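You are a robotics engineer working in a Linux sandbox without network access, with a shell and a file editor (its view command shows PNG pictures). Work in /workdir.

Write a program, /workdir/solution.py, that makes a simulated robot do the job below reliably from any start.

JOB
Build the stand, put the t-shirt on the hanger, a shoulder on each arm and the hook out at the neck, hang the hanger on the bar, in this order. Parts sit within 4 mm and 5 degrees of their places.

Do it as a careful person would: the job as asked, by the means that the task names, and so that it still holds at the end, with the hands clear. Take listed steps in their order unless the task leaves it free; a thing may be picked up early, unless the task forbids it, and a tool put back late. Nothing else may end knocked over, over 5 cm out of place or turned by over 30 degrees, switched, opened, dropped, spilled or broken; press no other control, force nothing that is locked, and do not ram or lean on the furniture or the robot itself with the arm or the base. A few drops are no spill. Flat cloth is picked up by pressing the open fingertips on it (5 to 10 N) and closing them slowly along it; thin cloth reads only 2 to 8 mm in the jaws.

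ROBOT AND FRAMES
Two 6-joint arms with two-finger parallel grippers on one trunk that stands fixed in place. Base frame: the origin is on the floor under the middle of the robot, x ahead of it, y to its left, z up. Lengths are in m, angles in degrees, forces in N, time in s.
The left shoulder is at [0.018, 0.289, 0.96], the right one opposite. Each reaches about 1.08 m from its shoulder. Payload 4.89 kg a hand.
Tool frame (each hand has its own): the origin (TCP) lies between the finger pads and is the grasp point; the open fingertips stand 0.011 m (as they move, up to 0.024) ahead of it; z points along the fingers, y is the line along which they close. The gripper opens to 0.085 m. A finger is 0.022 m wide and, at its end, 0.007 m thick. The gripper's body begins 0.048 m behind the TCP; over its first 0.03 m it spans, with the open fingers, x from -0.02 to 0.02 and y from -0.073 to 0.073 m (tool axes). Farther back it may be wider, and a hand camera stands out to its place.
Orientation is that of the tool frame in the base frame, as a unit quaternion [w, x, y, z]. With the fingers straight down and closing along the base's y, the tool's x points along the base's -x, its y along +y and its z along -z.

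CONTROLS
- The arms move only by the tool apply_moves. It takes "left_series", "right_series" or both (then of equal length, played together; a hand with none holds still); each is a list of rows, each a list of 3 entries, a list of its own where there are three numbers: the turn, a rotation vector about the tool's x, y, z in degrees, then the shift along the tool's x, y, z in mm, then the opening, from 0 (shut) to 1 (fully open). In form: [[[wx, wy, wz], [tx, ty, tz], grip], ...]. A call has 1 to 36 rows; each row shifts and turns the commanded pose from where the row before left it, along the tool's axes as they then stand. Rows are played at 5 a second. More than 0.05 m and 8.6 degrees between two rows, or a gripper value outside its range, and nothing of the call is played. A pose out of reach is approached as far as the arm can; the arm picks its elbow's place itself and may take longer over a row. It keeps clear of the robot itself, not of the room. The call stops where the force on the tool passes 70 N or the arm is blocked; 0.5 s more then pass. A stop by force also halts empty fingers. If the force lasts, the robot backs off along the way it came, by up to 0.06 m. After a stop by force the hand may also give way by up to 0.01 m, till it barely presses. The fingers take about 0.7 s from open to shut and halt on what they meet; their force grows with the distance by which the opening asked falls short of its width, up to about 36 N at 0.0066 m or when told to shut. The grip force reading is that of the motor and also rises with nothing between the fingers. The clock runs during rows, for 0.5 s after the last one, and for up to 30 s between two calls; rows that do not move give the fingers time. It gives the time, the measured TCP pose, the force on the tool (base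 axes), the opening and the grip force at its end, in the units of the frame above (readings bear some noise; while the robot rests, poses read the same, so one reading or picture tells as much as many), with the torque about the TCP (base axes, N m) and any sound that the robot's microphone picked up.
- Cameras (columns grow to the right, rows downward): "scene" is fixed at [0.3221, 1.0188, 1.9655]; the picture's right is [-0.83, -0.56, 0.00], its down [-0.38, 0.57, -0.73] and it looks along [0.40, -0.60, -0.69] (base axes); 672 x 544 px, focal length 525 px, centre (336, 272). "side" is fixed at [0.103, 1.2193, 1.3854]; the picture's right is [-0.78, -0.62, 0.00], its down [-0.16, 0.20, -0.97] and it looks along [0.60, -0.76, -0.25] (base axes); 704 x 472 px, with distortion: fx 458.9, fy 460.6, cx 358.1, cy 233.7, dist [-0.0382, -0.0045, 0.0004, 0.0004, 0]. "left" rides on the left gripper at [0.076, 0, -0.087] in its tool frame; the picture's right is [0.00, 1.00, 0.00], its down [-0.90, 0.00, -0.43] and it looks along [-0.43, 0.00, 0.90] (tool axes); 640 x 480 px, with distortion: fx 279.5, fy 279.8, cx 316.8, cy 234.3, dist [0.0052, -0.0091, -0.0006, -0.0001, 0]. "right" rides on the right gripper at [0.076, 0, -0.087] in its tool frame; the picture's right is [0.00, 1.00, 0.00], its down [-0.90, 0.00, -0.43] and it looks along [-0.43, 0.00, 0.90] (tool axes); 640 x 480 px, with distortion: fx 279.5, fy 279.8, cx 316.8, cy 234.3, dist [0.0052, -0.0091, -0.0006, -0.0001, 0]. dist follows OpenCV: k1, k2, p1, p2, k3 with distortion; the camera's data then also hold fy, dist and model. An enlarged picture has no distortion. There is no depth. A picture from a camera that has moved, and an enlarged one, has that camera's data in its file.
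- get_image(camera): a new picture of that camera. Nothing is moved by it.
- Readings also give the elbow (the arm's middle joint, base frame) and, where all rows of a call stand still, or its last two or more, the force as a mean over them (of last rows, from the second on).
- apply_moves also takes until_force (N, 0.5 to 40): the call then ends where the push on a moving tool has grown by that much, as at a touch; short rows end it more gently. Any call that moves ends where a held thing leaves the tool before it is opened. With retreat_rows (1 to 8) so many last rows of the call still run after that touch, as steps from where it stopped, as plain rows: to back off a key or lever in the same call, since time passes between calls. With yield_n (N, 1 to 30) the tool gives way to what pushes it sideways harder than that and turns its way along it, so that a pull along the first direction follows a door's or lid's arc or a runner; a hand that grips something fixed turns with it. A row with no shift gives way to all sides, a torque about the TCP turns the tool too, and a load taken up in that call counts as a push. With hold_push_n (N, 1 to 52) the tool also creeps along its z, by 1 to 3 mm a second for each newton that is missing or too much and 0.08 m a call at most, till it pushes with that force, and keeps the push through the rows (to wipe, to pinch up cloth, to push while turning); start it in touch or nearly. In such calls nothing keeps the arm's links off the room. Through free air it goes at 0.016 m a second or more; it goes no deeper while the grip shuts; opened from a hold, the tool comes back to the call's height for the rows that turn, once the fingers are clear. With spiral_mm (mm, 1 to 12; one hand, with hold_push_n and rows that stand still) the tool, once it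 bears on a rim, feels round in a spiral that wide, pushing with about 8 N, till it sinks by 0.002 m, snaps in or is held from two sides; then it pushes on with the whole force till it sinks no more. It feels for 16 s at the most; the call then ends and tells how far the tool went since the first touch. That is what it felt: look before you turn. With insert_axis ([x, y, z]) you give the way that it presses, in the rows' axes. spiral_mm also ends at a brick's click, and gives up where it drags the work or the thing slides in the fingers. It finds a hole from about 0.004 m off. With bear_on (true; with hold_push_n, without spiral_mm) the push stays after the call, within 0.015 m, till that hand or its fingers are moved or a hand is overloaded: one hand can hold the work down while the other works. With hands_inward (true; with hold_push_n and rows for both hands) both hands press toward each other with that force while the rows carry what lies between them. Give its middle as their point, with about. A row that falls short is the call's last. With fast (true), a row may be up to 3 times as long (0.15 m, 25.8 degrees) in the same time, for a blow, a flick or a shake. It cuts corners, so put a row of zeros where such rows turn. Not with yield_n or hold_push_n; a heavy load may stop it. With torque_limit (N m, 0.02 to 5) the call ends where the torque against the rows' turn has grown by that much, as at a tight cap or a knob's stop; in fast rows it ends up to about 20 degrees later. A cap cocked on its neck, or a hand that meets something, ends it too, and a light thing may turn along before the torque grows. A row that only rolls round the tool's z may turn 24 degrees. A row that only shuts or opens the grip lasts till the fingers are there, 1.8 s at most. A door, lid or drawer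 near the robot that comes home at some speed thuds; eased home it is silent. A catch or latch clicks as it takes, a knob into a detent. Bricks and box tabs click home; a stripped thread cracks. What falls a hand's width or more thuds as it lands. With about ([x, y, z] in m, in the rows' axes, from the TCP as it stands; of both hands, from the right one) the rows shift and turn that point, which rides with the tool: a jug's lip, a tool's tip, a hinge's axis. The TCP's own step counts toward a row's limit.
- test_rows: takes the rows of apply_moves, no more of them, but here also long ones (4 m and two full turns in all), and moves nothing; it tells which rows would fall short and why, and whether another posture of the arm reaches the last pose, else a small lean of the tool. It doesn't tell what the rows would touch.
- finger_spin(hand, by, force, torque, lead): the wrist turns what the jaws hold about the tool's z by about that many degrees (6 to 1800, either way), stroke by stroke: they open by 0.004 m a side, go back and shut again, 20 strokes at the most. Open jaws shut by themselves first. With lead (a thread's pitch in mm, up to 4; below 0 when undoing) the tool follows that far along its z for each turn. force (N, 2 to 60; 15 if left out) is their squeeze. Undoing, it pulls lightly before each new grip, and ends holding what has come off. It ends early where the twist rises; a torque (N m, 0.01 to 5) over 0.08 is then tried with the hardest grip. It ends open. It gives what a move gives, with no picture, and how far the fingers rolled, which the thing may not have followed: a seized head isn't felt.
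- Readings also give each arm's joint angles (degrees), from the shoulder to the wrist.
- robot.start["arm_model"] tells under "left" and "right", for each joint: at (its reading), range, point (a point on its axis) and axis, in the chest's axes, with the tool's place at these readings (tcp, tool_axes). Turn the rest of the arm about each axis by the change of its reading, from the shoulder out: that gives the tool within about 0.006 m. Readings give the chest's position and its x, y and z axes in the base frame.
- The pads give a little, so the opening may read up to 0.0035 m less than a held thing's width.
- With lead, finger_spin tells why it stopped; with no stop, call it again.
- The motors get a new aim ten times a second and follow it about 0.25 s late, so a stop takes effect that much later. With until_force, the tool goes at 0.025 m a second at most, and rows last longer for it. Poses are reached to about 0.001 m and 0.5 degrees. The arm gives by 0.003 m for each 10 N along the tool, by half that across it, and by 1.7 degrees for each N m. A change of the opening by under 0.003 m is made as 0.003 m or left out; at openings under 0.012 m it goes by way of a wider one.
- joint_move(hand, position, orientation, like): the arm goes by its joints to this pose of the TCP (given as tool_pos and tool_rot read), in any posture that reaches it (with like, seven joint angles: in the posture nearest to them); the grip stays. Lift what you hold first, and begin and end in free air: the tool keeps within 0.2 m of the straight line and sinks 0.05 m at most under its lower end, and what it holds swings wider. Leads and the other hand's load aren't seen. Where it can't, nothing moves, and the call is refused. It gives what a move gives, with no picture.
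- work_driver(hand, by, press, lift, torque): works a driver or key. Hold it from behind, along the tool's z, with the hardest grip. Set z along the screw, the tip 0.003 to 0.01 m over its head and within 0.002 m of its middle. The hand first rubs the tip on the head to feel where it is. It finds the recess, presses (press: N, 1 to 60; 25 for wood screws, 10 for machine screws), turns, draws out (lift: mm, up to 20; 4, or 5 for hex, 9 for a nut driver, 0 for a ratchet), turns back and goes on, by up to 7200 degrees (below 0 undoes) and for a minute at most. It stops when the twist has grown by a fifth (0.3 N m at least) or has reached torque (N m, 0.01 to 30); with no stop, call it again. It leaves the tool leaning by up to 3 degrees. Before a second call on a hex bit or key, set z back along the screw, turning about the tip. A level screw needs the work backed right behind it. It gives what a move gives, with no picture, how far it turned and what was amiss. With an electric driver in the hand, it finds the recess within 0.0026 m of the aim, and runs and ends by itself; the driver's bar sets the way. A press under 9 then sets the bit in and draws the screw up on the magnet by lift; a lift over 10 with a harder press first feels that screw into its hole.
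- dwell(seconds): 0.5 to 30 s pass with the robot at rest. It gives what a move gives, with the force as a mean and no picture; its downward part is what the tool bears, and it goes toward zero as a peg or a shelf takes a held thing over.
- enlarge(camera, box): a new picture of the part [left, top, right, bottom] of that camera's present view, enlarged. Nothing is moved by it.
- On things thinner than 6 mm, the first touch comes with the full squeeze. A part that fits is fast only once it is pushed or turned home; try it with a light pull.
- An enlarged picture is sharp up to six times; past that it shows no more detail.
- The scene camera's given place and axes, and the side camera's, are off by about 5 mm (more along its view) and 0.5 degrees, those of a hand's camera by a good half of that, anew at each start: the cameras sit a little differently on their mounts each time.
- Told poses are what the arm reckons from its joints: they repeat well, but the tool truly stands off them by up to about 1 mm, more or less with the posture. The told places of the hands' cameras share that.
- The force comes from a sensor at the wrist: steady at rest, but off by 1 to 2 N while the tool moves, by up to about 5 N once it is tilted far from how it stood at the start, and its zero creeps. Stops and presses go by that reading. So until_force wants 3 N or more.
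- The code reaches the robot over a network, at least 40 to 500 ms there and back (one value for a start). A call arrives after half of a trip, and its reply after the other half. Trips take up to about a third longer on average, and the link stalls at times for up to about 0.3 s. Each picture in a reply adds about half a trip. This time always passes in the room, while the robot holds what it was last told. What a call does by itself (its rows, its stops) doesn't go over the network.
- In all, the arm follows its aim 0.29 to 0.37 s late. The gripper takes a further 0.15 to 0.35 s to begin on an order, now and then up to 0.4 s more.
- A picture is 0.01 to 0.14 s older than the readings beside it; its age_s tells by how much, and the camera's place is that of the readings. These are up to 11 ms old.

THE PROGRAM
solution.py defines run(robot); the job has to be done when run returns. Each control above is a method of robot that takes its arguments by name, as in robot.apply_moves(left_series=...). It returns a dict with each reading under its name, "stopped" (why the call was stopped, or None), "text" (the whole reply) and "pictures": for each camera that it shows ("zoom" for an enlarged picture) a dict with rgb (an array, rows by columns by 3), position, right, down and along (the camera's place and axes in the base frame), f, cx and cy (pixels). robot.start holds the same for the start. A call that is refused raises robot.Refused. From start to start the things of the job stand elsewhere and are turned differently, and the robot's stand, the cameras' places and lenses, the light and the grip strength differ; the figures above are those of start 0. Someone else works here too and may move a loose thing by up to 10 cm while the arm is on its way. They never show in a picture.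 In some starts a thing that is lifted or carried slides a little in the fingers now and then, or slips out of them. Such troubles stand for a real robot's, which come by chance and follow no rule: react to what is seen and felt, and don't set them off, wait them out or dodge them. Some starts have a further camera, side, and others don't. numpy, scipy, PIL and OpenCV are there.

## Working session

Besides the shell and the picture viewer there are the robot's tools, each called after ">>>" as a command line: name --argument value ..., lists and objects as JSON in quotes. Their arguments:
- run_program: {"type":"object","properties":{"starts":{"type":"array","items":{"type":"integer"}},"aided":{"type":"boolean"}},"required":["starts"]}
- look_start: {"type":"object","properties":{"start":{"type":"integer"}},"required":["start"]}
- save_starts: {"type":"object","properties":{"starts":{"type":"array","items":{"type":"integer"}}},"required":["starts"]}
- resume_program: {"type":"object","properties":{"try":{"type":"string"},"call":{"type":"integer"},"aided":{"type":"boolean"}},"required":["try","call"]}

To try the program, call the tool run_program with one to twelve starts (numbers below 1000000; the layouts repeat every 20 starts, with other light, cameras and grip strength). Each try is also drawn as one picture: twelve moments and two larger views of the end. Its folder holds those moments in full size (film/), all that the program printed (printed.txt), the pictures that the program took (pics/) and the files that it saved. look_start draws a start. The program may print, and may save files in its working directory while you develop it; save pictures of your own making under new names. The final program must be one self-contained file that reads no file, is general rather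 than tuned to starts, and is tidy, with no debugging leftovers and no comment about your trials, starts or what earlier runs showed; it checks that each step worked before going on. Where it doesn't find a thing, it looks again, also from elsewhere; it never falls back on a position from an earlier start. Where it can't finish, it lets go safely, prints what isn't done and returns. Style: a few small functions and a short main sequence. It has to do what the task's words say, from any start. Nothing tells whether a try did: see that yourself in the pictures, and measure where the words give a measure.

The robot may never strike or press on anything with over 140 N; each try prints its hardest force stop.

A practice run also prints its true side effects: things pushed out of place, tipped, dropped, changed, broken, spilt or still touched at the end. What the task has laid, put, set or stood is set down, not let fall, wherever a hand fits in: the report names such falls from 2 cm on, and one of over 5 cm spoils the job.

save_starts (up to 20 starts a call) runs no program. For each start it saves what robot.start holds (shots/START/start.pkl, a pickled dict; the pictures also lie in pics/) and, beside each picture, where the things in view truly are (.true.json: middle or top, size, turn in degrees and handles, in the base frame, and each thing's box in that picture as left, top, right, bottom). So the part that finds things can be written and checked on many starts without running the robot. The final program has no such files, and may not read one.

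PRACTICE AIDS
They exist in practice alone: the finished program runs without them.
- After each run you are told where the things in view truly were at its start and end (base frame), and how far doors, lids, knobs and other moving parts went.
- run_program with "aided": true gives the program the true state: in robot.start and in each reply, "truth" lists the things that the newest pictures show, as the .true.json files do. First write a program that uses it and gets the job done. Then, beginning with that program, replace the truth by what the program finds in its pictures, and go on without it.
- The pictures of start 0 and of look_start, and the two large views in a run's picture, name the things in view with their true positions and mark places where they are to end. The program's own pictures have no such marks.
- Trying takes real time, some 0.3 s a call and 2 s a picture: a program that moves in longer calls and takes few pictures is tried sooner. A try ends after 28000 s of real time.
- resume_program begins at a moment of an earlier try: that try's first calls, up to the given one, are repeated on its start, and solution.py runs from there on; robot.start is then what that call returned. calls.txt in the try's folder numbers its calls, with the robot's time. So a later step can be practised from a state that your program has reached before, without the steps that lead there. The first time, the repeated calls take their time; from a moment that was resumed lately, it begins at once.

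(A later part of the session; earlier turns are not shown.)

View /tmp/m2.png

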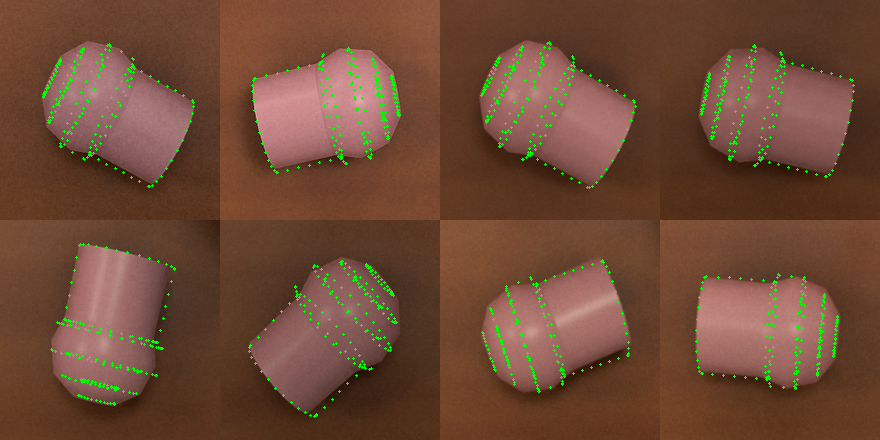

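```bash
cd /workdir && ls && wc -l src/* exp/* dev/* && cat src/a_core.py
```

```text
__pycache__
build.sh
dev
exp
pics
runs
shots
solution.py
src
start0
    146 src/a_core.py
     64 src/b_kin.py
     63 src/c_cam.py
    121 src/d_plan.py
     51 src/e_parts.py
    168 src/f_see.py
    122 exp/as1.py
    125 exp/common.py
     22 exp/dev.py
     40 exp/look1.py
     30 exp/sh1.py
     61 exp/sh10.py
     91 exp/sh11.py
    116 exp/sh12.py
     17 exp/sh2.py
     38 exp/sh3.py
     43 exp/sh4.py
     28 exp/sh5.py
     28 exp/sh6.py
     48 exp/sh7.py
     70 exp/sh8.py
     23 exp/sh9.py
     47 dev/fake.py
      6 dev/g.sh
     15 dev/kin.py
     39 dev/lib.py
   5531 dev/m.png
   8464 dev/m2.png
     13 dev/mont.py
      3 dev/patch.py
  11752 dev/scenes0.png
   9469 dev/scenes1.png
      8 dev/short.py
     12 dev/t1.py
  36874 total
import numpy as np
import cv2
from scipy import ndimage, optimize
from scipy.spatial.distance import cdist
from scipy.spatial.transform import Rotation

HANDS = ('left', 'right')
OTHER = {'left': 'right', 'right': 'left'}
SIDE = {'left': 1, 'right': -1}
X, Y, Z = np.eye(3)
SPAN = 0.085


class Failed(Exception):
    """A step did not work."""


def unit(v):
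    return np.asarray(v, float) / np.linalg.norm(v)


def turn(axis, degrees):
    return Rotation.from_rotvec(unit(axis) * np.radians(degrees)).as_matrix()


def frame(p, R=np.eye(3)):
    T = np.eye(4)
    T[:3, :3], T[:3, 3] = R, p
    return T


def aim(p, along, camera_side):
    """Tool pose at p with the fingers along `along` and the camera toward `camera_side`."""
    z = unit(along)
    y = unit(np.cross(z, camera_side))
    return frame(p, np.column_stack([np.cross(y, z), y, z]))


def tool(p, yaw=0.0, lean=0.0, roll=0.0):
    """Tool pose: fingers down, leaned by `lean` toward the heading `yaw`, rolled about themselves."""
    return frame(p, turn(Z, yaw) @ turn(Y, 180 - lean) @ turn(Z, roll))


def shifted(T, d):
    return frame(T[:3, 3] + d, T[:3, :3])


def heading(degrees):
    return np.array([np.cos(np.radians(degrees)), np.sin(np.radians(degrees)), 0.0])


def yaw_of(v):
    return float(np.degrees(np.arctan2(v[1], v[0])))


def wrap(degrees, period=360):
    return (degrees + period / 2) % period - period / 2


def angle_between(A, B):
    return float(np.degrees(Rotation.from_matrix(A[:3, :3].T @ B[:3, :3]).magnitude()))


def blend(A, B, s):
    w = Rotation.from_matrix(A[:3, :3].T @ B[:3, :3]).as_rotvec()
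    return frame(A[:3, 3] + s * (B[:3, 3] - A[:3, 3]), A[:3, :3] @ Rotation.from_rotvec(w * s).as_matrix())


def steps_between(A, B, step, swing):
    return max(1, int(np.ceil(max(np.linalg.norm(B[:3, 3] - A[:3, 3]) / step, angle_between(A, B) / swing))))


def rows_of(start, poses, grip):
    rows = []
    for k, T in enumerate(poses):
        D = np.linalg.inv(start) @ T
        rows.append([np.degrees(Rotation.from_matrix(D[:3, :3]).as_rotvec()).tolist(), (D[:3, 3] * 1000).tolist(),
                     float(grip[k] if np.ndim(grip) else grip)])
        start = T
    return rows


class Rig:
    def __init__(self, robot):
        self.robot = robot
        self.now = dict(robot.start)
        self.things = {}
        self.load = {h: NOTHING for h in HANDS}
        self.grip = {h: (1.0 if self.now[h + '_finger_gap'] > 0.08 else 0.0 if self.now[h + '_grip_force'] > 5 else self.now[h + '_finger_gap'] / SPAN) for h in HANDS}

    def call(self, name, **args):
        reply = getattr(self.robot, name)(**args)
        self.now.update(reply)
        return reply

    def pose(self, hand):
        w, x, y, z = self.now[hand + '_tool_rot']
        return frame(self.now[hand + '_tool_pos'], Rotation.from_quat([x, y, z, w]).as_matrix())

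    def gap(self, hand):
        return self.now[hand + '_finger_gap']

    def force(self, hand):
        return np.array(self.now[hand + '_force'])

    def joints(self, hand):
        return np.delete(np.array(self.now[hand + '_joint angles']), 2)

    def play(self, paths, grips=None, **options):
        """Plays equally long lists of poses; returns why it was stopped, or None."""
        self.grip.update(grips or {})
        rows = {h: rows_of(self.pose(h), path, self.grip[h]) for h, path in paths.items()}
        for h in paths:
            self.grip[h] = rows[h][-1][2]
        count = len(next(iter(rows.values())))
        for k in range(0, count, 36):
            reply = self.call('apply_moves', **{h + '_series': r[k:k + 36] for h, r in rows.items()}, **options)
            if reply['stopped']:
                return reply['stopped']
        return None

    def move(self, step=0.04, swing=8.0, rest=0, grips=None, options=None, **goals):
        """Straight moves through one pose or a list of poses for each hand named."""
        goals = {h: (g if isinstance(g, list) else [g]) for h, g in goals.items()}
        at = {h: self.pose(h) for h in goals}
        paths = {h: [] for h in goals}
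        for k in range(len(next(iter(goals.values())))):
            n = max(steps_between(at[h], goals[h][k], step, swing) for h in goals)
            for h in goals:
                paths[h] += [blend(at[h], goals[h][k], (i + 1) / n) for i in range(n)]
                at[h] = goals[h][k]
        for h in goals:
            paths[h] += [at[h]] * rest
        return self.play(paths, grips, **(options or {}))

    def go(self, hand, goal, **args):
        return self.move(**{hand: goal}, **args)

    def jaws(self, hand, opening, rows=3):
        self.play({hand: [self.pose(hand)] * rows}, {hand: opening})
        return self.gap(hand)

    def picture(self, camera, box=None):
        if box is None:
            return self.call('get_image', camera=camera)['pictures'][camera]
        return self.call('enlarge', camera=camera, box=[int(v) for v in box])['pictures']['zoom']
```

```bash
cd /workdir && cat src/b_kin.py src/c_cam.py src/d_plan.py
```

```text
# ---------------------------------------------------------------- the arms

SHOULDER = np.array([0.06, 0.42, 0.96])
UPPER, FORE, OFFSET, WRIST, HAND_LENGTH = 0.425, 0.392, 0.134, 0.1, 0.242
TOOL_AT_ZERO = np.array([[-1.0, 0, 0], [0, 0, -1], [0, -1, 0]])
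LIMITS = np.array([[-170, 170], [-95, 112], [2, 164], [-66, 273], [-170, 170], [-175, 175]], float)
MIRROR = np.diag([1.0, -1, 1, 1])


def rot(k, degrees):
    c, s = np.cos(np.radians(degrees)), np.sin(np.radians(degrees))
    i, j = (k + 1) % 3, (k + 2) % 3
    R = np.eye(3)
    R[i, i], R[i, j], R[j, i], R[j, j] = c, -s, s, c
    return R


def links(hand, q):
    """Tool pose and the corner points of the arm for six joint angles."""
    R1 = rot(2, -q[0])
    R2 = R1 @ rot(1, q[1])
    R3 = R2 @ rot(1, q[2])
    R4 = R3 @ rot(1, -q[3])
    R = R4 @ rot(0, q[4]) @ rot(1, q[5]) @ TOOL_AT_ZERO
    out = R1[:, 1]
    elbow = SHOULDER + UPPER * R2[:, 2]
    fore = elbow + FORE * R3[:, 2]
    knee = fore - OFFSET * out
    wrist = knee + WRIST * R4[:, 0]
    T = frame(wrist + HAND_LENGTH * R[:, 2], R)
    points = np.array([SHOULDER - 0.138 * out, elbow - 0.138 * out, elbow - 0.007 * out, fore - 0.007 * out, knee, wrist])
    return (T, points) if hand == 'left' else (MIRROR @ T @ MIRROR, points * [1, -1, 1])


def joints_for(hand, T, flip=1):
    """Joint angles that reach T with the elbow up, or None; `flip` picks the wrist's side."""
    T = T if hand == 'left' else MIRROR @ T @ MIRROR
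    w = T[:3, 3] - HAND_LENGTH * T[:3, 2] - SHOULDER
    radius = np.hypot(w[0], w[1])
    if radius < OFFSET + 0.01:
        return None
    swing = np.degrees(np.arctan2(w[1], w[0]) + np.arcsin(OFFSET / radius))
    R1 = rot(2, -swing)
    w, R = R1 @ w, R1 @ T[:3, :3] @ TOOL_AT_ZERO.T
    q5 = flip * np.degrees(np.arccos(np.clip(R[1, 1], -1, 1)))
    pitch = np.arctan2(flip * R[0, 1], flip * R[2, 1])
    q6 = np.degrees(np.arctan2(flip * R[1, 0], -flip * R[1, 2]))
    x, z = w[0] - WRIST * np.cos(pitch), w[2] + WRIST * np.sin(pitch)
    c = (x * x + z * z - UPPER ** 2 - FORE ** 2) / (2 * UPPER * FORE)
    if abs(c) > 1:
        return None
    q3 = np.arccos(c)
    q2 = np.arctan2(x, z) - np.arctan2(FORE * np.sin(q3), UPPER + FORE * np.cos(q3))
    q4 = wrap(np.degrees(q2 + q3 - pitch) - 103.5) + 103.5
    return np.array([-swing, np.degrees(q2), np.degrees(q3), q4, q5, q6])


def slack(q):
    """How far, in degrees, a posture is from the joints' ends, the stretched elbow and the lined-up wrist."""
    if q is None:
        return -100.0
    return float(min(np.min(q - LIMITS[:, 0]), np.min(LIMITS[:, 1] - q), q[2] - 12, abs(q[4]) - 15, 165 - abs(q[4])))


# ---------------------------------------------------------------- cameras

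LENS = np.array([0.076, 0.0, -0.087])


def axes_of(pic):
    return np.array([pic['right'], pic['down'], pic['along']], float)


def lens_of(pic):
    K = np.array([[pic['f'], 0, pic['cx']], [0, pic.get('fy', pic['f']), pic['cy']], [0, 0, 1.0]])
    return K, np.array(pic.get('dist', np.zeros(5)), float)


def project(pic, points):
    """Pixel coordinates (pixel centres at whole numbers) of points in the base frame."""
    c = (np.asarray(points, float) - pic['position']) @ axes_of(pic).T
    K, (k1, k2, p1, p2, k3) = lens_of(pic)
    depth = np.maximum(c[..., 2], 1e-4)
    x, y = c[..., 0] / depth, c[..., 1] / depth
    r2 = np.minimum(x * x + y * y, 3.0)
    gain = 1 + r2 * (k1 + r2 * (k2 + r2 * k3))
    u = x * gain + 2 * p1 * x * y + p2 * (r2 + 2 * x * x)
    v = y * gain + p1 * (r2 + 2 * y * y) + 2 * p2 * x * y
    return np.stack([K[0, 0] * u + K[0, 2], K[1, 1] * v + K[1, 2]], -1) - 0.5


def rays(pic, pixels):
    pixels = np.asarray(pixels, float)
    flat = cv2.undistortPoints(pixels.reshape(-1, 1, 2) + 0.5, *lens_of(pic)).reshape(-1, 2)
    d = np.column_stack([flat, np.ones(len(flat))]) @ axes_of(pic)
    return (d / np.linalg.norm(d, axis=1, keepdims=True)).reshape(pixels.shape[:-1] + (3,))


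def on_level(pic, pixels, z):
    d = rays(pic, pixels)
    return pic['position'] + d * ((z - pic['position'][2]) / d[..., 2:])


def zoom_on(rig, camera, point, size):
    """Enlarged picture of a field `size` metres wide round a point."""
    pic = dict(rig.robot.start['pictures'][camera])
    if camera in HANDS:
        T = rig.pose(camera)
        R = T[:3, :3]
        pic.update(position=T[:3, 3] + R @ LENS, right=R @ Y, down=R @ [-0.903, 0, -0.43], along=R @ [-0.43, 0, 0.903])
    full = np.array(pic['rgb'].shape[1::-1])
    half = full / 2 * np.clip(size * pic['f'] / np.linalg.norm(point - pic['position']) / full[0], 1 / 6, 1)
    middle = np.clip(project(pic, point), half, full - half)
    return rig.picture(camera, np.round(np.r_[middle - half, middle + half]))


def clear_of(pic, balls):
    """1 where none of the balls covers the picture."""
    mask = np.ones(pic['rgb'].shape[:2], np.float32)
    for ball in balls:
        towards = ball[:3] - pic['position']
        if towards @ pic['along'] > ball[3]:
            rim = project(pic, ball[:3] + (ball[3] + 0.003) * spokes(towards, 12))
            cv2.fillConvexPoly(mask, np.clip(rim, -9999, 9999).astype(np.int32), 0)
    return mask


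# ---------------------------------------------------------------- keeping clear

TABLE = 0.72
ARM_BALLS = ((0, 1, 7, 0.06), (1, 2, 2, 0.065), (2, 3, 8, 0.045), (3, 4, 3, 0.055), (4, 5, 3, 0.055))
HAND_BALLS = np.array([[0, 0, -0.19, 0.045], [0, 0, -0.145, 0.045], [0, 0, -0.105, 0.04], [0.081, 0, -0.098, 0.033],
                       [0.05, 0, -0.125, 0.03], [0, 0, -0.068, 0.022], [0, 0.036, -0.07, 0.024], [0, -0.036, -0.07, 0.024]])
TRUNK = np.array([[0, y, z, 0.17] for y in (-0.2, 0, 0.2) for z in (0.75, 0.9)])
NOTHING = np.zeros((0, 4))


def chain(a, b, radius, count=None):
    """Balls (x, y, z, radius) along a line."""
    count = count or int(np.linalg.norm(np.subtract(b, a)) / 0.015) + 2
    return np.column_stack([np.linspace(a, b, count), np.full(count, radius)])


def carried(T, balls):
    return np.column_stack([balls[:, :3] @ T[:3, :3].T + T[:3, 3], balls[:, 3]])


def finger_balls(gap):
    return np.array([[0, s * (gap / 2 + y), z, r] for s in (1, -1)
                     for y, z, r in ((0.003, 0.008, 0.011), (0.005, -0.012, 0.012), (0.015, -0.038, 0.016))])


def arm_balls(hand, q, gap, load):
    T, p = links(hand, q)
    own = carried(T, np.vstack([HAND_BALLS, finger_balls(gap), load]))
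    return np.vstack([chain(p[a], p[b], r, n) for a, b, n, r in ARM_BALLS] + [own])


def distances(balls, others):
    """For each ball, the free distance to the nearest of the others."""
    if not len(others):
        return np.ones(len(balls))
    return (cdist(balls[:, :3], others[:, :3]) - others[:, 3]).min(1) - balls[:, 3]


class Room:
    """What one arm has to keep clear of: the table, the things on it and the other arm."""

    def __init__(self, rig, hand, gap=None, load=None, beside=None, without=()):
        other = OTHER[hand]
        self.hand = hand
        self.gap = rig.gap(hand) if gap is None else gap
        self.load = rig.load[hand] if load is None else load
        self.things = np.vstack([NOTHING] + [b for name, b in rig.things.items() if name not in without])
        self.arm = arm_balls(other, rig.joints(other), rig.gap(other), rig.load[other]) if beside is None else beside

    def clearances(self, q):
        balls = arm_balls(self.hand, q, self.gap, self.load)
        return np.array([balls[:, 2] - balls[:, 3] - TABLE, distances(balls, self.things), distances(balls, self.arm),
                         np.r_[np.ones(12), distances(balls[12:], TRUNK)]])

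    def ease(self, *poses):
        """1 where all poses are reached with room to spare, below 0 where one is not reached or collides."""
        worst = 1.0
        for T in poses:
            q = joints_for(self.hand, T)
            worst = min(worst, slack(q) / 15)
            if worst < 0:
                break
            worst = min(worst, (self.clearances(q).min(1) / [0.003, 0.01, 0.01, 0.03]).min())
        return worst


def route(room, start, goal):
    """Joint angles along a free way between two postures."""
    need = np.minimum(np.array([[0.11], [0.035], [0.05], [0.04]]), np.minimum(room.clearances(start), room.clearances(goal)))
    need -= np.clip(need / 4, 0.002, 0.01)

    def between(a, b):
        return np.linspace(a, b, int(np.abs(b - a).max() / 1.5) + 2)[1:]

    def free(a, b):
        way = between(a, b)
        return all((room.clearances(q) > need).all() for q in np.vstack([way[::-6], way]))

    random = np.random.default_rng(0)
    low, high = LIMITS[:, 0] + 5, LIMITS[:, 1] - 5
    low[2], low[4], high[4] = 15, 25, 155
    trees = [[start]], [[goal]]
    for attempt in range(1500):
        mine, theirs = trees[attempt % 2], trees[1 - attempt % 2]
        branch = mine[random.integers(len(mine)) if attempt > 200 else 0]
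        if attempt:
            via = branch[-1] + random.uniform(0, 0.7) * (theirs[0][0] - branch[-1])
            via = np.clip(via + random.normal(size=6) * min(4 + attempt / 6, 25), low, high)
            if not free(branch[-1], via):
                continue
            branch = branch + [via]
            mine.append(branch)
        for meeting in sorted(theirs, key=lambda b: np.abs(b[-1] - branch[-1]).sum())[:2]:
            if free(branch[-1], meeting[-1]):
                corners = (branch + meeting[::-1])[::-1 if attempt % 2 else 1]
                return np.vstack([between(a, b) for a, b in zip(corners, corners[1:])])
    raise Failed(f'the {room.hand} arm has no free way')


def travel(rig, hand, goal, opening=None, rest=0):
    """Brings a hand to a pose by a way that keeps clear of everything known."""
    end = joints_for(hand, goal)
    if slack(end) < -8:
        raise Failed(f'the {hand} hand cannot reach {goal[:3, 3].round(2)}')
    room = Room(rig, hand, gap=None if opening is None else max(rig.gap(hand), opening * SPAN))
    poses = [links(hand, q)[0] for q in route(room, joints_for(hand, rig.pose(hand)), end)]
    path = [rig.pose(hand)]
    for T, following in zip(poses, poses[1:]):
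        if steps_between(path[-1], following, 0.049, 8.5) > 1:
            path.append(T)
    stop = rig.go(hand, path[1:] + [goal], step=0.049, swing=8.5, rest=rest, grips=None if opening is None else {hand: opening})
    if stop or np.linalg.norm(rig.pose(hand)[:3, 3] - goal[:3, 3]) > 0.01:
        raise Failed(f'the {hand} hand did not get there: {stop}')


def park(rig, hand):
    home = tool([0.5, 0.5 * SIDE[hand], 1.12], 0, 20)
    if np.linalg.norm(rig.pose(hand)[:3, 3] - home[:3, 3]) > 0.02:
        travel(rig, hand, home)
```

```bash
cd /workdir && cat src/e_parts.py src/f_see.py exp/dev.py dev/lib.py
```

```text
# ---------------------------------------------------------------- the parts

def rod(a, b, radius):
    """A cylinder; plain numbers stand for heights on the part's own axis."""
    return (a * Z if np.isscalar(a) else np.array(a, float)), (b * Z if np.isscalar(b) else np.array(b, float)), radius


def lying(radius, tilt=90):
    return frame([0, 0, radius], turn(Y, tilt))


# A part's own frame has its origin in the face that goes on first and z up, as it sits in the stand.
SOLIDS = {
    'tube': [rod(0, 0.335, 0.008)],
    'joiner': [rod(0, 0.076, 0.0125)],
    'hook': [rod(0, 0.016, 0.0135), rod([0.013, 0, 0.0055], [0.047, 0, 0.0055], 0.0038),
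             rod([0.047, 0, 0.0055], [0.061, 0, 0.0215], 0.0038)],
    'head': [rod(0, 0.043, 0.0125), rod(0.043, 0.072, 0.004)],
    'bar': [rod([-0.186, 0, 0.008], [0.186, 0, 0.008], 0.008), rod([-0.2, 0, 0], [-0.2, 0, 0.016], 0.0135),
            rod([0.2, 0, 0], [0.2, 0, 0.016], 0.0135)],
    'knob': [rod(0, 0.016, 0.011), rod(0.017, 0.023, 0.0125), rod(0.023, 0.028, 0.009), rod(0.028, 0.0315, 0.0045)],
}
RESTS = {
    'joiner': [np.eye(4), lying(0.0125)],
    'hook': [frame([0, 0, 0], turn(Y, 2)), frame([0, 0, 0.0135], turn(X, 90)), frame([0, 0, 0.0135], turn(X, -90)),
             frame([0, 0, 0.018], turn(Y, -8) @ turn(X, 180))],
    'head': [np.eye(4), lying(0.0125)],
    'knob': [lying(0.011, 85), np.eye(4)],
}
COLOUR = {'joiner': 'black', 'hook': 'pink', 'head': 'white', 'knob': 'pink'}


def placed(T, points):
    return np.asarray(points) @ T[:3, :3].T + T[:3, 3]


def spokes(axis, count):
    u = unit(np.cross(axis, X if abs(unit(axis)[0]) < 0.9 else Y))
    angles = np.linspace(0, 2 * np.pi, count, endpoint=False)[:, None]
    return np.cos(angles) * u + np.sin(angles) * np.cross(unit(axis), u)


def balls_of(kind, T):
    return carried(T, np.vstack([chain(a, b, r) for a, b, r in SOLIDS[kind]]))


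def middle_of(kind, T):
    a, b, _ = SOLIDS[kind][0]
    return placed(T, (a + b) / 2)


# ---------------------------------------------------------------- reading pictures

WOOD = np.array([1.0, 0.637, 0.44], np.float32)


def balanced(pic):
    """The picture with the light's colour and strength taken out, judged by the table's wood."""
    rgb = cv2.GaussianBlur(pic['rgb'].astype(np.float32), (0, 0), 0.7)
    some = rgb[::4, ::4].reshape(-1, 3)
    some = some[(some[:, 0] > 1.35 * some[:, 1]) & (some[:, 1] > 1.25 * some[:, 2]) & (some[:, 0] > 40)]
    return rgb * WOOD / (np.median(some, 0) if len(some) > 200 else 130 * WOOD)


def colours(rgb):
    r, g, b = np.moveaxis(rgb, -1, 0)
    grey, purple = (g > 0.86 * r) & (b > 0.86 * g), (g < 0.86 * r) & (b > 0.96 * g)
    cloth = purple & (g < 0.68 * r) & (r < 0.95)
    black = (r < 0.42) & ~cloth | (r < 0.6) & grey
    return {'table': (b < 0.96 * g) & (g < 0.86 * r) & ~black, 'black': black, 'grey': grey & (g > 0.4),
            'white': grey & (g > 0.72), 'pink': purple & ~cloth & (r > 0.7), 'cloth': cloth}


def sample(image, pixels):
    flat = pixels.reshape(-1, 2).astype(np.float32)
    flat = np.resize(flat, (-(-len(flat) // 1000), 1000, 2))
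    values = cv2.remap(image, flat[..., 0], flat[..., 1], cv2.INTER_LINEAR)
    return values.reshape((-1,) + image.shape[2:])[:pixels.size // 2].reshape(pixels.shape[:-1] + image.shape[2:])


class TopView:
    """Pictures redrawn as a map of a level plane: for each colour, the share of them that show it."""

    def __init__(self, pics, centre, half, pixel):
        self.pixel, self.eye = pixel, pics[0]['position']
        self.corner = np.array(centre) - [half[0], half[1], 0]
        grid = self.point(np.stack(np.meshgrid(np.arange(2 * half[1] / pixel), np.arange(2 * half[0] / pixel)), -1))
        self.seen, sums = 0, {}
        for pic in pics:
            pixels = project(pic, grid)
            clear = sample(pic['clear'], pixels) > 0.99
            self.seen = self.seen + clear
            for name, mask in colours(sample(balanced(pic), pixels)).items():
                sums[name] = sums.get(name, 0) + (mask & clear)
        self.share = {name: (s / np.maximum(self.seen, 1)).astype(np.float32) for name, s in sums.items()}

    def point(self, pixels):
        return self.corner + self.pixel * (np.asarray(pixels)[..., 1:] * X + np.asarray(pixels)[..., :1] * Y)

    def pixels(self, points):
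        """Where the first picture's camera sees points on the map."""
        rays_ = points - self.eye
        hits = self.eye + rays_ * (self.corner[2] - self.eye[2]) / rays_[..., 2:]
        return (hits - self.corner)[..., 1::-1] / self.pixel

    def figure(self, layers, yaws):
        """Score and pose of the best match of a flat figure, given as {colour: [(from, to, width)]}."""
        reach = int(max(np.abs(s[:2]).max() for strokes in layers.values() for s in strokes) * 1.3 / self.pixel) + 12
        best = (-1, None)
        for yaw in yaws:
            score = 1
            for colour, strokes in layers.items():
                inner, gap, outer = np.zeros((3, 2 * reach + 1, 2 * reach + 1), np.float32)
                for a, b, width in strokes:
                    ends = np.round((np.array([a, b]) @ turn(Z, yaw)[1::-1, :2].T / self.pixel + reach) * 16).astype(int).tolist()
                    for canvas, more in ((inner, 0), (gap, 0.012), (outer, 0.028)):
                        cv2.line(canvas, *ends, 1, max(1, round((width + more) / self.pixel)), shift=4)
                kernel = inner / inner.sum() - (outer - gap) / (outer - gap).sum()
                score = score * np.maximum(cv2.filter2D(self.share[colour], -1, kernel, borderType=cv2.BORDER_CONSTANT), 0)
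            _, top, _, at = cv2.minMaxLoc(score ** (1 / len(layers)))
            if top > best[0]:
                best = top, frame(self.point(at), turn(Z, yaw))
        return best


def matched(view, blob, corner, kind, T):
    """Shifts a part until its outline has the blob's centre; returns their overlap and the pose."""
    rings = [np.vstack([end + r * spokes(b - a, 14) for end in (a, b)]) for a, b, r in SOLIDS[kind]]
    centre = np.array(ndimage.center_of_mass(blob))[::-1]
    T = shifted(T, (view.point(centre + corner) - view.point(view.pixels(middle_of(kind, T)))) * [1, 1, 0])
    for _ in range(3):
        drawn = np.zeros(blob.shape, np.uint8)
        for ring in rings:
            cv2.fillConvexPoly(drawn, cv2.convexHull(np.round((view.pixels(placed(T, ring)) - corner) * 16).astype(np.int32)), 1, shift=4)
        m = cv2.moments(drawn)
        if not m['m00']:
            return 0.0, T
        off = (centre - [m['m10'] / m['m00'], m['m01'] / m['m00']]) * view.pixel
        T = shifted(T, np.r_[off[::-1], 0] * (view.eye[2] - middle_of(kind, T)[2]) / (view.eye[2] - view.corner[2]))
    return (blob & (drawn > 0)).sum() / (blob | (drawn > 0)).sum(), T


def small_parts(view, kinds):
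    """(overlap, kind, pose) of each small part that a one-picture map shows."""
    found = []
    for colour in sorted({COLOUR[k] for k in kinds}):
        grain = np.ones((max(2, round(0.002 / view.pixel)) | 1,) * 2, np.uint8)
        mask = cv2.morphologyEx(view.share[colour], cv2.MORPH_CLOSE, grain) > 0
        labels, _ = ndimage.label(mask)
        for k, box in enumerate(ndimage.find_objects(labels), 1):
            box = tuple(slice(max(s.start - int(0.015 / view.pixel), 0), s.stop + int(0.015 / view.pixel)) for s in box)
            blob = ndimage.binary_fill_holes(labels[box] == k)
            rim = ndimage.binary_dilation(blob, iterations=int(0.005 / view.pixel)) & ~blob
            if not 3e-4 < blob.sum() * view.pixel ** 2 < 4e-3 or view.seen[box][rim].mean() < 0.95 or view.share['table'][box][rim].mean() < 0.4:
                continue

            def attempt(kind, rest, yaw):
                T = frame(view.point([box[1].start, box[0].start]) * [1, 1, 0] + TABLE * Z, turn(Z, yaw)) @ rest
                return *matched(view, blob, [box[1].start, box[0].start], kind, T), kind, rest, yaw

            tries = [attempt(kind, rest, yaw) for kind in COLOUR if COLOUR[kind] == colour for rest in RESTS[kind]
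                     for yaw in range(0, 360, 20 if kind == 'hook' or rest[2, 2] < 0.9 else 360)]
            tries = sorted(tries, key=lambda t: -t[0])[:4]
            for step in (7, 3, 1):
                tries = [max([t] + [attempt(*t[2:4], t[4] + s) for s in (-step, step)], key=lambda t: t[0]) for t in tries]
            overlap, T, kind = max(tries, key=lambda t: t[0] + 0.03 * (t[3] is RESTS[t[2]][0]))[:3]
            if kind in kinds and overlap > 0.6:
                found.append((overlap, kind, T))
    return found


def outline(eye, T, solids):
    """Points on the edges that cylinders show to a camera, and the edges' directions there."""
    points, directions = [], []
    for a, b, r in solids:
        a, b = placed(T, [a, b])
        axis = unit(b - a)
        out = spokes(axis, 28)
        for end, facing in ((a, -axis), (b, axis)) if np.linalg.norm(b - a) > 0.001 else ((b, axis),):
            shown = (out @ (eye - end) > 0) | (facing @ (eye - end) > 0)
            points += [end + r * out[shown]]
            directions += [np.cross(axis, out[shown])]
        line = np.linspace(a, b, min(int(np.linalg.norm(b - a) / 0.002), 40))
        for side in (r, -r):
            points += [line + side * unit(np.cross(axis, eye - a))]
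            directions += [np.tile(axis, (len(line), 1))]
    return np.vstack(points), np.vstack(directions)


def edge_fit(pics, T, solids, shifts, turns=(), coarse=0.0012):
    """Moves a model within +-shifts and +-turns (rotation vectors) till it lies on the pictures' edges.

    Returns the share of its outline that found an edge, and the pose."""
    ranges = np.array([np.r_[s, 0, 0, 0] for s in shifts] + [np.r_[0, 0, 0, np.radians(t)] for t in turns])
    size = max(np.linalg.norm(p) + r for a, b, r in solids for p in (a, b))
    steps = coarse / (np.linalg.norm(ranges[:, :3], axis=1) + size * np.linalg.norm(ranges[:, 3:], axis=1))
    best = np.zeros(len(ranges))
    for level in (1, 1 / 3, 1 / 9):
        scales = [np.arange(-(n := int(1 / s) if level == 1 else 3), n + 1) * s * level for s in steps]
        tries = best + np.stack(np.meshgrid(*scales), -1).reshape(-1, len(ranges))
        motions = tries @ ranges
        spins = Rotation.from_rotvec(motions[:, 3:]).as_matrix()
        scores = []
        for pic in pics:
            points, directions = outline(pic['position'], T, solids)
            blur = max(0.6 * coarse * level * pic['f'] / np.linalg.norm(T[:3, 3] - pic['position']), 1.0)
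            image = cv2.GaussianBlur(np.sqrt(pic['rgb'].astype(np.float32) + 4), (0, 0), blur)
            slopes = [cv2.Sobel(image, -1, *d) * blur / 8 * pic['clear'][..., None] for d in ((1, 0), (0, 1))]
            pixels = project(pic, np.einsum('kij,nj->kni', spins, points - T[:3, 3]) + T[:3, 3] + motions[:, None, :3])
            along = project(pic, points + 0.001 * directions) - project(pic, points)
            along /= np.linalg.norm(along, axis=1, keepdims=True)
            across = np.linalg.norm(sample(slopes[0], pixels) * along[:, 1:] - sample(slopes[1], pixels) * along[:, :1], axis=-1)
            scores.append((across / (across + 0.3)).mean(1))
        score = np.mean(scores, 0)
        k = np.argmax(score - 0.01 * np.abs(tries).max(1))
        best = tries[k]
    return score[k], frame(T[:3, 3] + motions[k, :3], spins[k] @ T[:3, :3])


import time, json
np.set_printoptions(precision=4, suppress=True, linewidth=200)
def truth(rig,name): return [t for t in rig.now.get('truth',[]) if t['name']==name]
def note(rig,m):
    with open('log.txt','a') as f: f.write(f"[{time.strftime('%H:%M:%S')} t={rig.now['clock']}] {m}\n")
def keep(rig,name,pic):
    cv2.imwrite(name+'.png',np.ascontiguousarray(pic['rgb'][...,::-1]))
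    d={k:(np.asarray(v).tolist() if not isinstance(v,str) else v) for k,v in pic.items() if k!='rgb'}
    d['tools']=[rig.pose(h).tolist() for h in HANDS]; d['truth']=rig.now.get('truth')
    json.dump(d,open(name+'.json','w'))
def layout(rig):
    b=[t for t in rig.robot.start['truth'] if t['name']=='rail base'][0]['centre']
    L=[(.857,.092),(.846,-.191),(.882,-.073),(.856,.036),(.903,.053),(.908,-.017),(.947,-.068),(.906,-.087),(.899,-.039),(.915,-.058),(.913,-.038),(.901,-.022),(.888,.003),(.927,-.067),(.897,.083),(.926,-.033),(.915,.01),(.91,-.022),(.916,-.052),(.939,-.061)]
    return int(np.argmin(np.linalg.norm(np.array(L)-b[:2],axis=1)))
EDGE=[.464,.468,.568,.528,.52,.524,.568,.552,.528,.572,.508,.528,.536,.56,.524,.524,.512,.524,.512,.57]
def looking(target, distance, yaw, lean, roll=0, up=0):
    """tool pose whose camera has the target `up` degrees above its axis"""
    T=tool([0,0,0],yaw,lean,roll); a=np.radians(25.5+up)
    T[:3,3]=np.array(target)-T[:3,:3]@(LENS+distance*np.array([-np.sin(a),0,np.cos(a)]))
    return T
import glob
for f in sorted(glob.glob('/workdir/src/[a-y]_*.py')): exec(compile(open(f).read(),f,'exec'))
import json, pickle, os, sys
np.set_printoptions(precision=4,suppress=True,linewidth=180)
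def loadpic(path):
    p=json.load(open(path[:-4]+'.json')); p={k:(np.array(v) if isinstance(v,list) else v) for k,v in p.items()}
    p['rgb']=cv2.imread(path)[...,::-1].copy(); return p
def wr(name,im,gamma=1):
    im=np.asarray(im)
    if im.dtype==bool: im=im*255
    if gamma!=1: im=255*(im/255.)**gamma
    im=np.clip(im,0,255).astype(np.uint8)
    cv2.imwrite(name,im[...,::-1] if im.ndim==3 else im)
def ortho(pic,centre,size,z,px=0.0005,yaw=0):
    """top view: image up = +x (rotated by yaw), image left = +y"""
    nx,ny=int(size[0]/px),int(size[1]/px)
    i,j=np.mgrid[:nx,:ny]
    P=np.array([centre[0],centre[1],z])+((nx/2-i)*px)[...,None]*heading(yaw)+((ny/2-j)*px)[...,None]*heading(yaw+90)
    uv=project(pic,P).astype(np.float32)
    return cv2.remap(pic['rgb'],uv[...,0],uv[...,1],cv2.INTER_CUBIC)
def loadrun(path,hand=None):
    p=json.load(open(path[:-4]+'.json')); tr=p.pop('truth'); p={k:(np.array(v) if isinstance(v,list) else v) for k,v in p.items()}
    p['rgb']=cv2.imread(path)[...,::-1].copy(); p['truth']=tr
    k=int(np.argmin([np.linalg.norm(placed(T,LENS)-p['position']) for T in p['tools']])); p['tool']=p['tools'][k]; p['hand']=HANDS[k]
    p['clear']=clear_of(p,carried(p['tool'],np.vstack([HAND_BALLS[[2,5,6,7]],finger_balls(p.get('gaps',[0.085]*2)[k])]))); return p
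def tr(p,name): return [t for t in p['truth'] if t['name']==name]
NAMES={'joiner':'tube joiner','hook':'side hook','head':'post head','knob':'end knob','tube':'steel tube','bar':'top bar'}
def corrected_(p,x):
    R=p['tool'][:3,:3]; W=R@Rotation.from_rotvec(x[3:6]).as_matrix()@R.T
    return dict(p,position=p['position']+R@x[:3],**{k:W@p[k] for k in ('right','down','along')})
def calib18(d):
    cal={}
    for h in HANDS:
        pics=[loadrun(f) for f in sorted(glob.glob(d+f'/cal_{h}*.png'))]
        b=tr(loadrun(d+'/sv_left0.png'),'rail base')[0]; s0=np.array([*b['centre'][:2],0.782])-SIDE[h]*0.2*heading(b['yaw'])
        px=[project(p,edge_fit([p],frame(s0),[rod(0,0.0001,0.00845)],[0.012*X,0.012*Y])[1][:3,3]) for p in pics]
        def res(x): return np.r_[np.concatenate([(on_level(corrected_(p,x),u,0.782)[:2]-x[6:])/0.0003 for p,u in zip(pics,px)]),x[:3]/0.003,x[3:6]/0.005]
        cal[h]=optimize.least_squares(res,np.r_[np.zeros(6),s0[:2]],x_scale=0.003).x
    return cal
```

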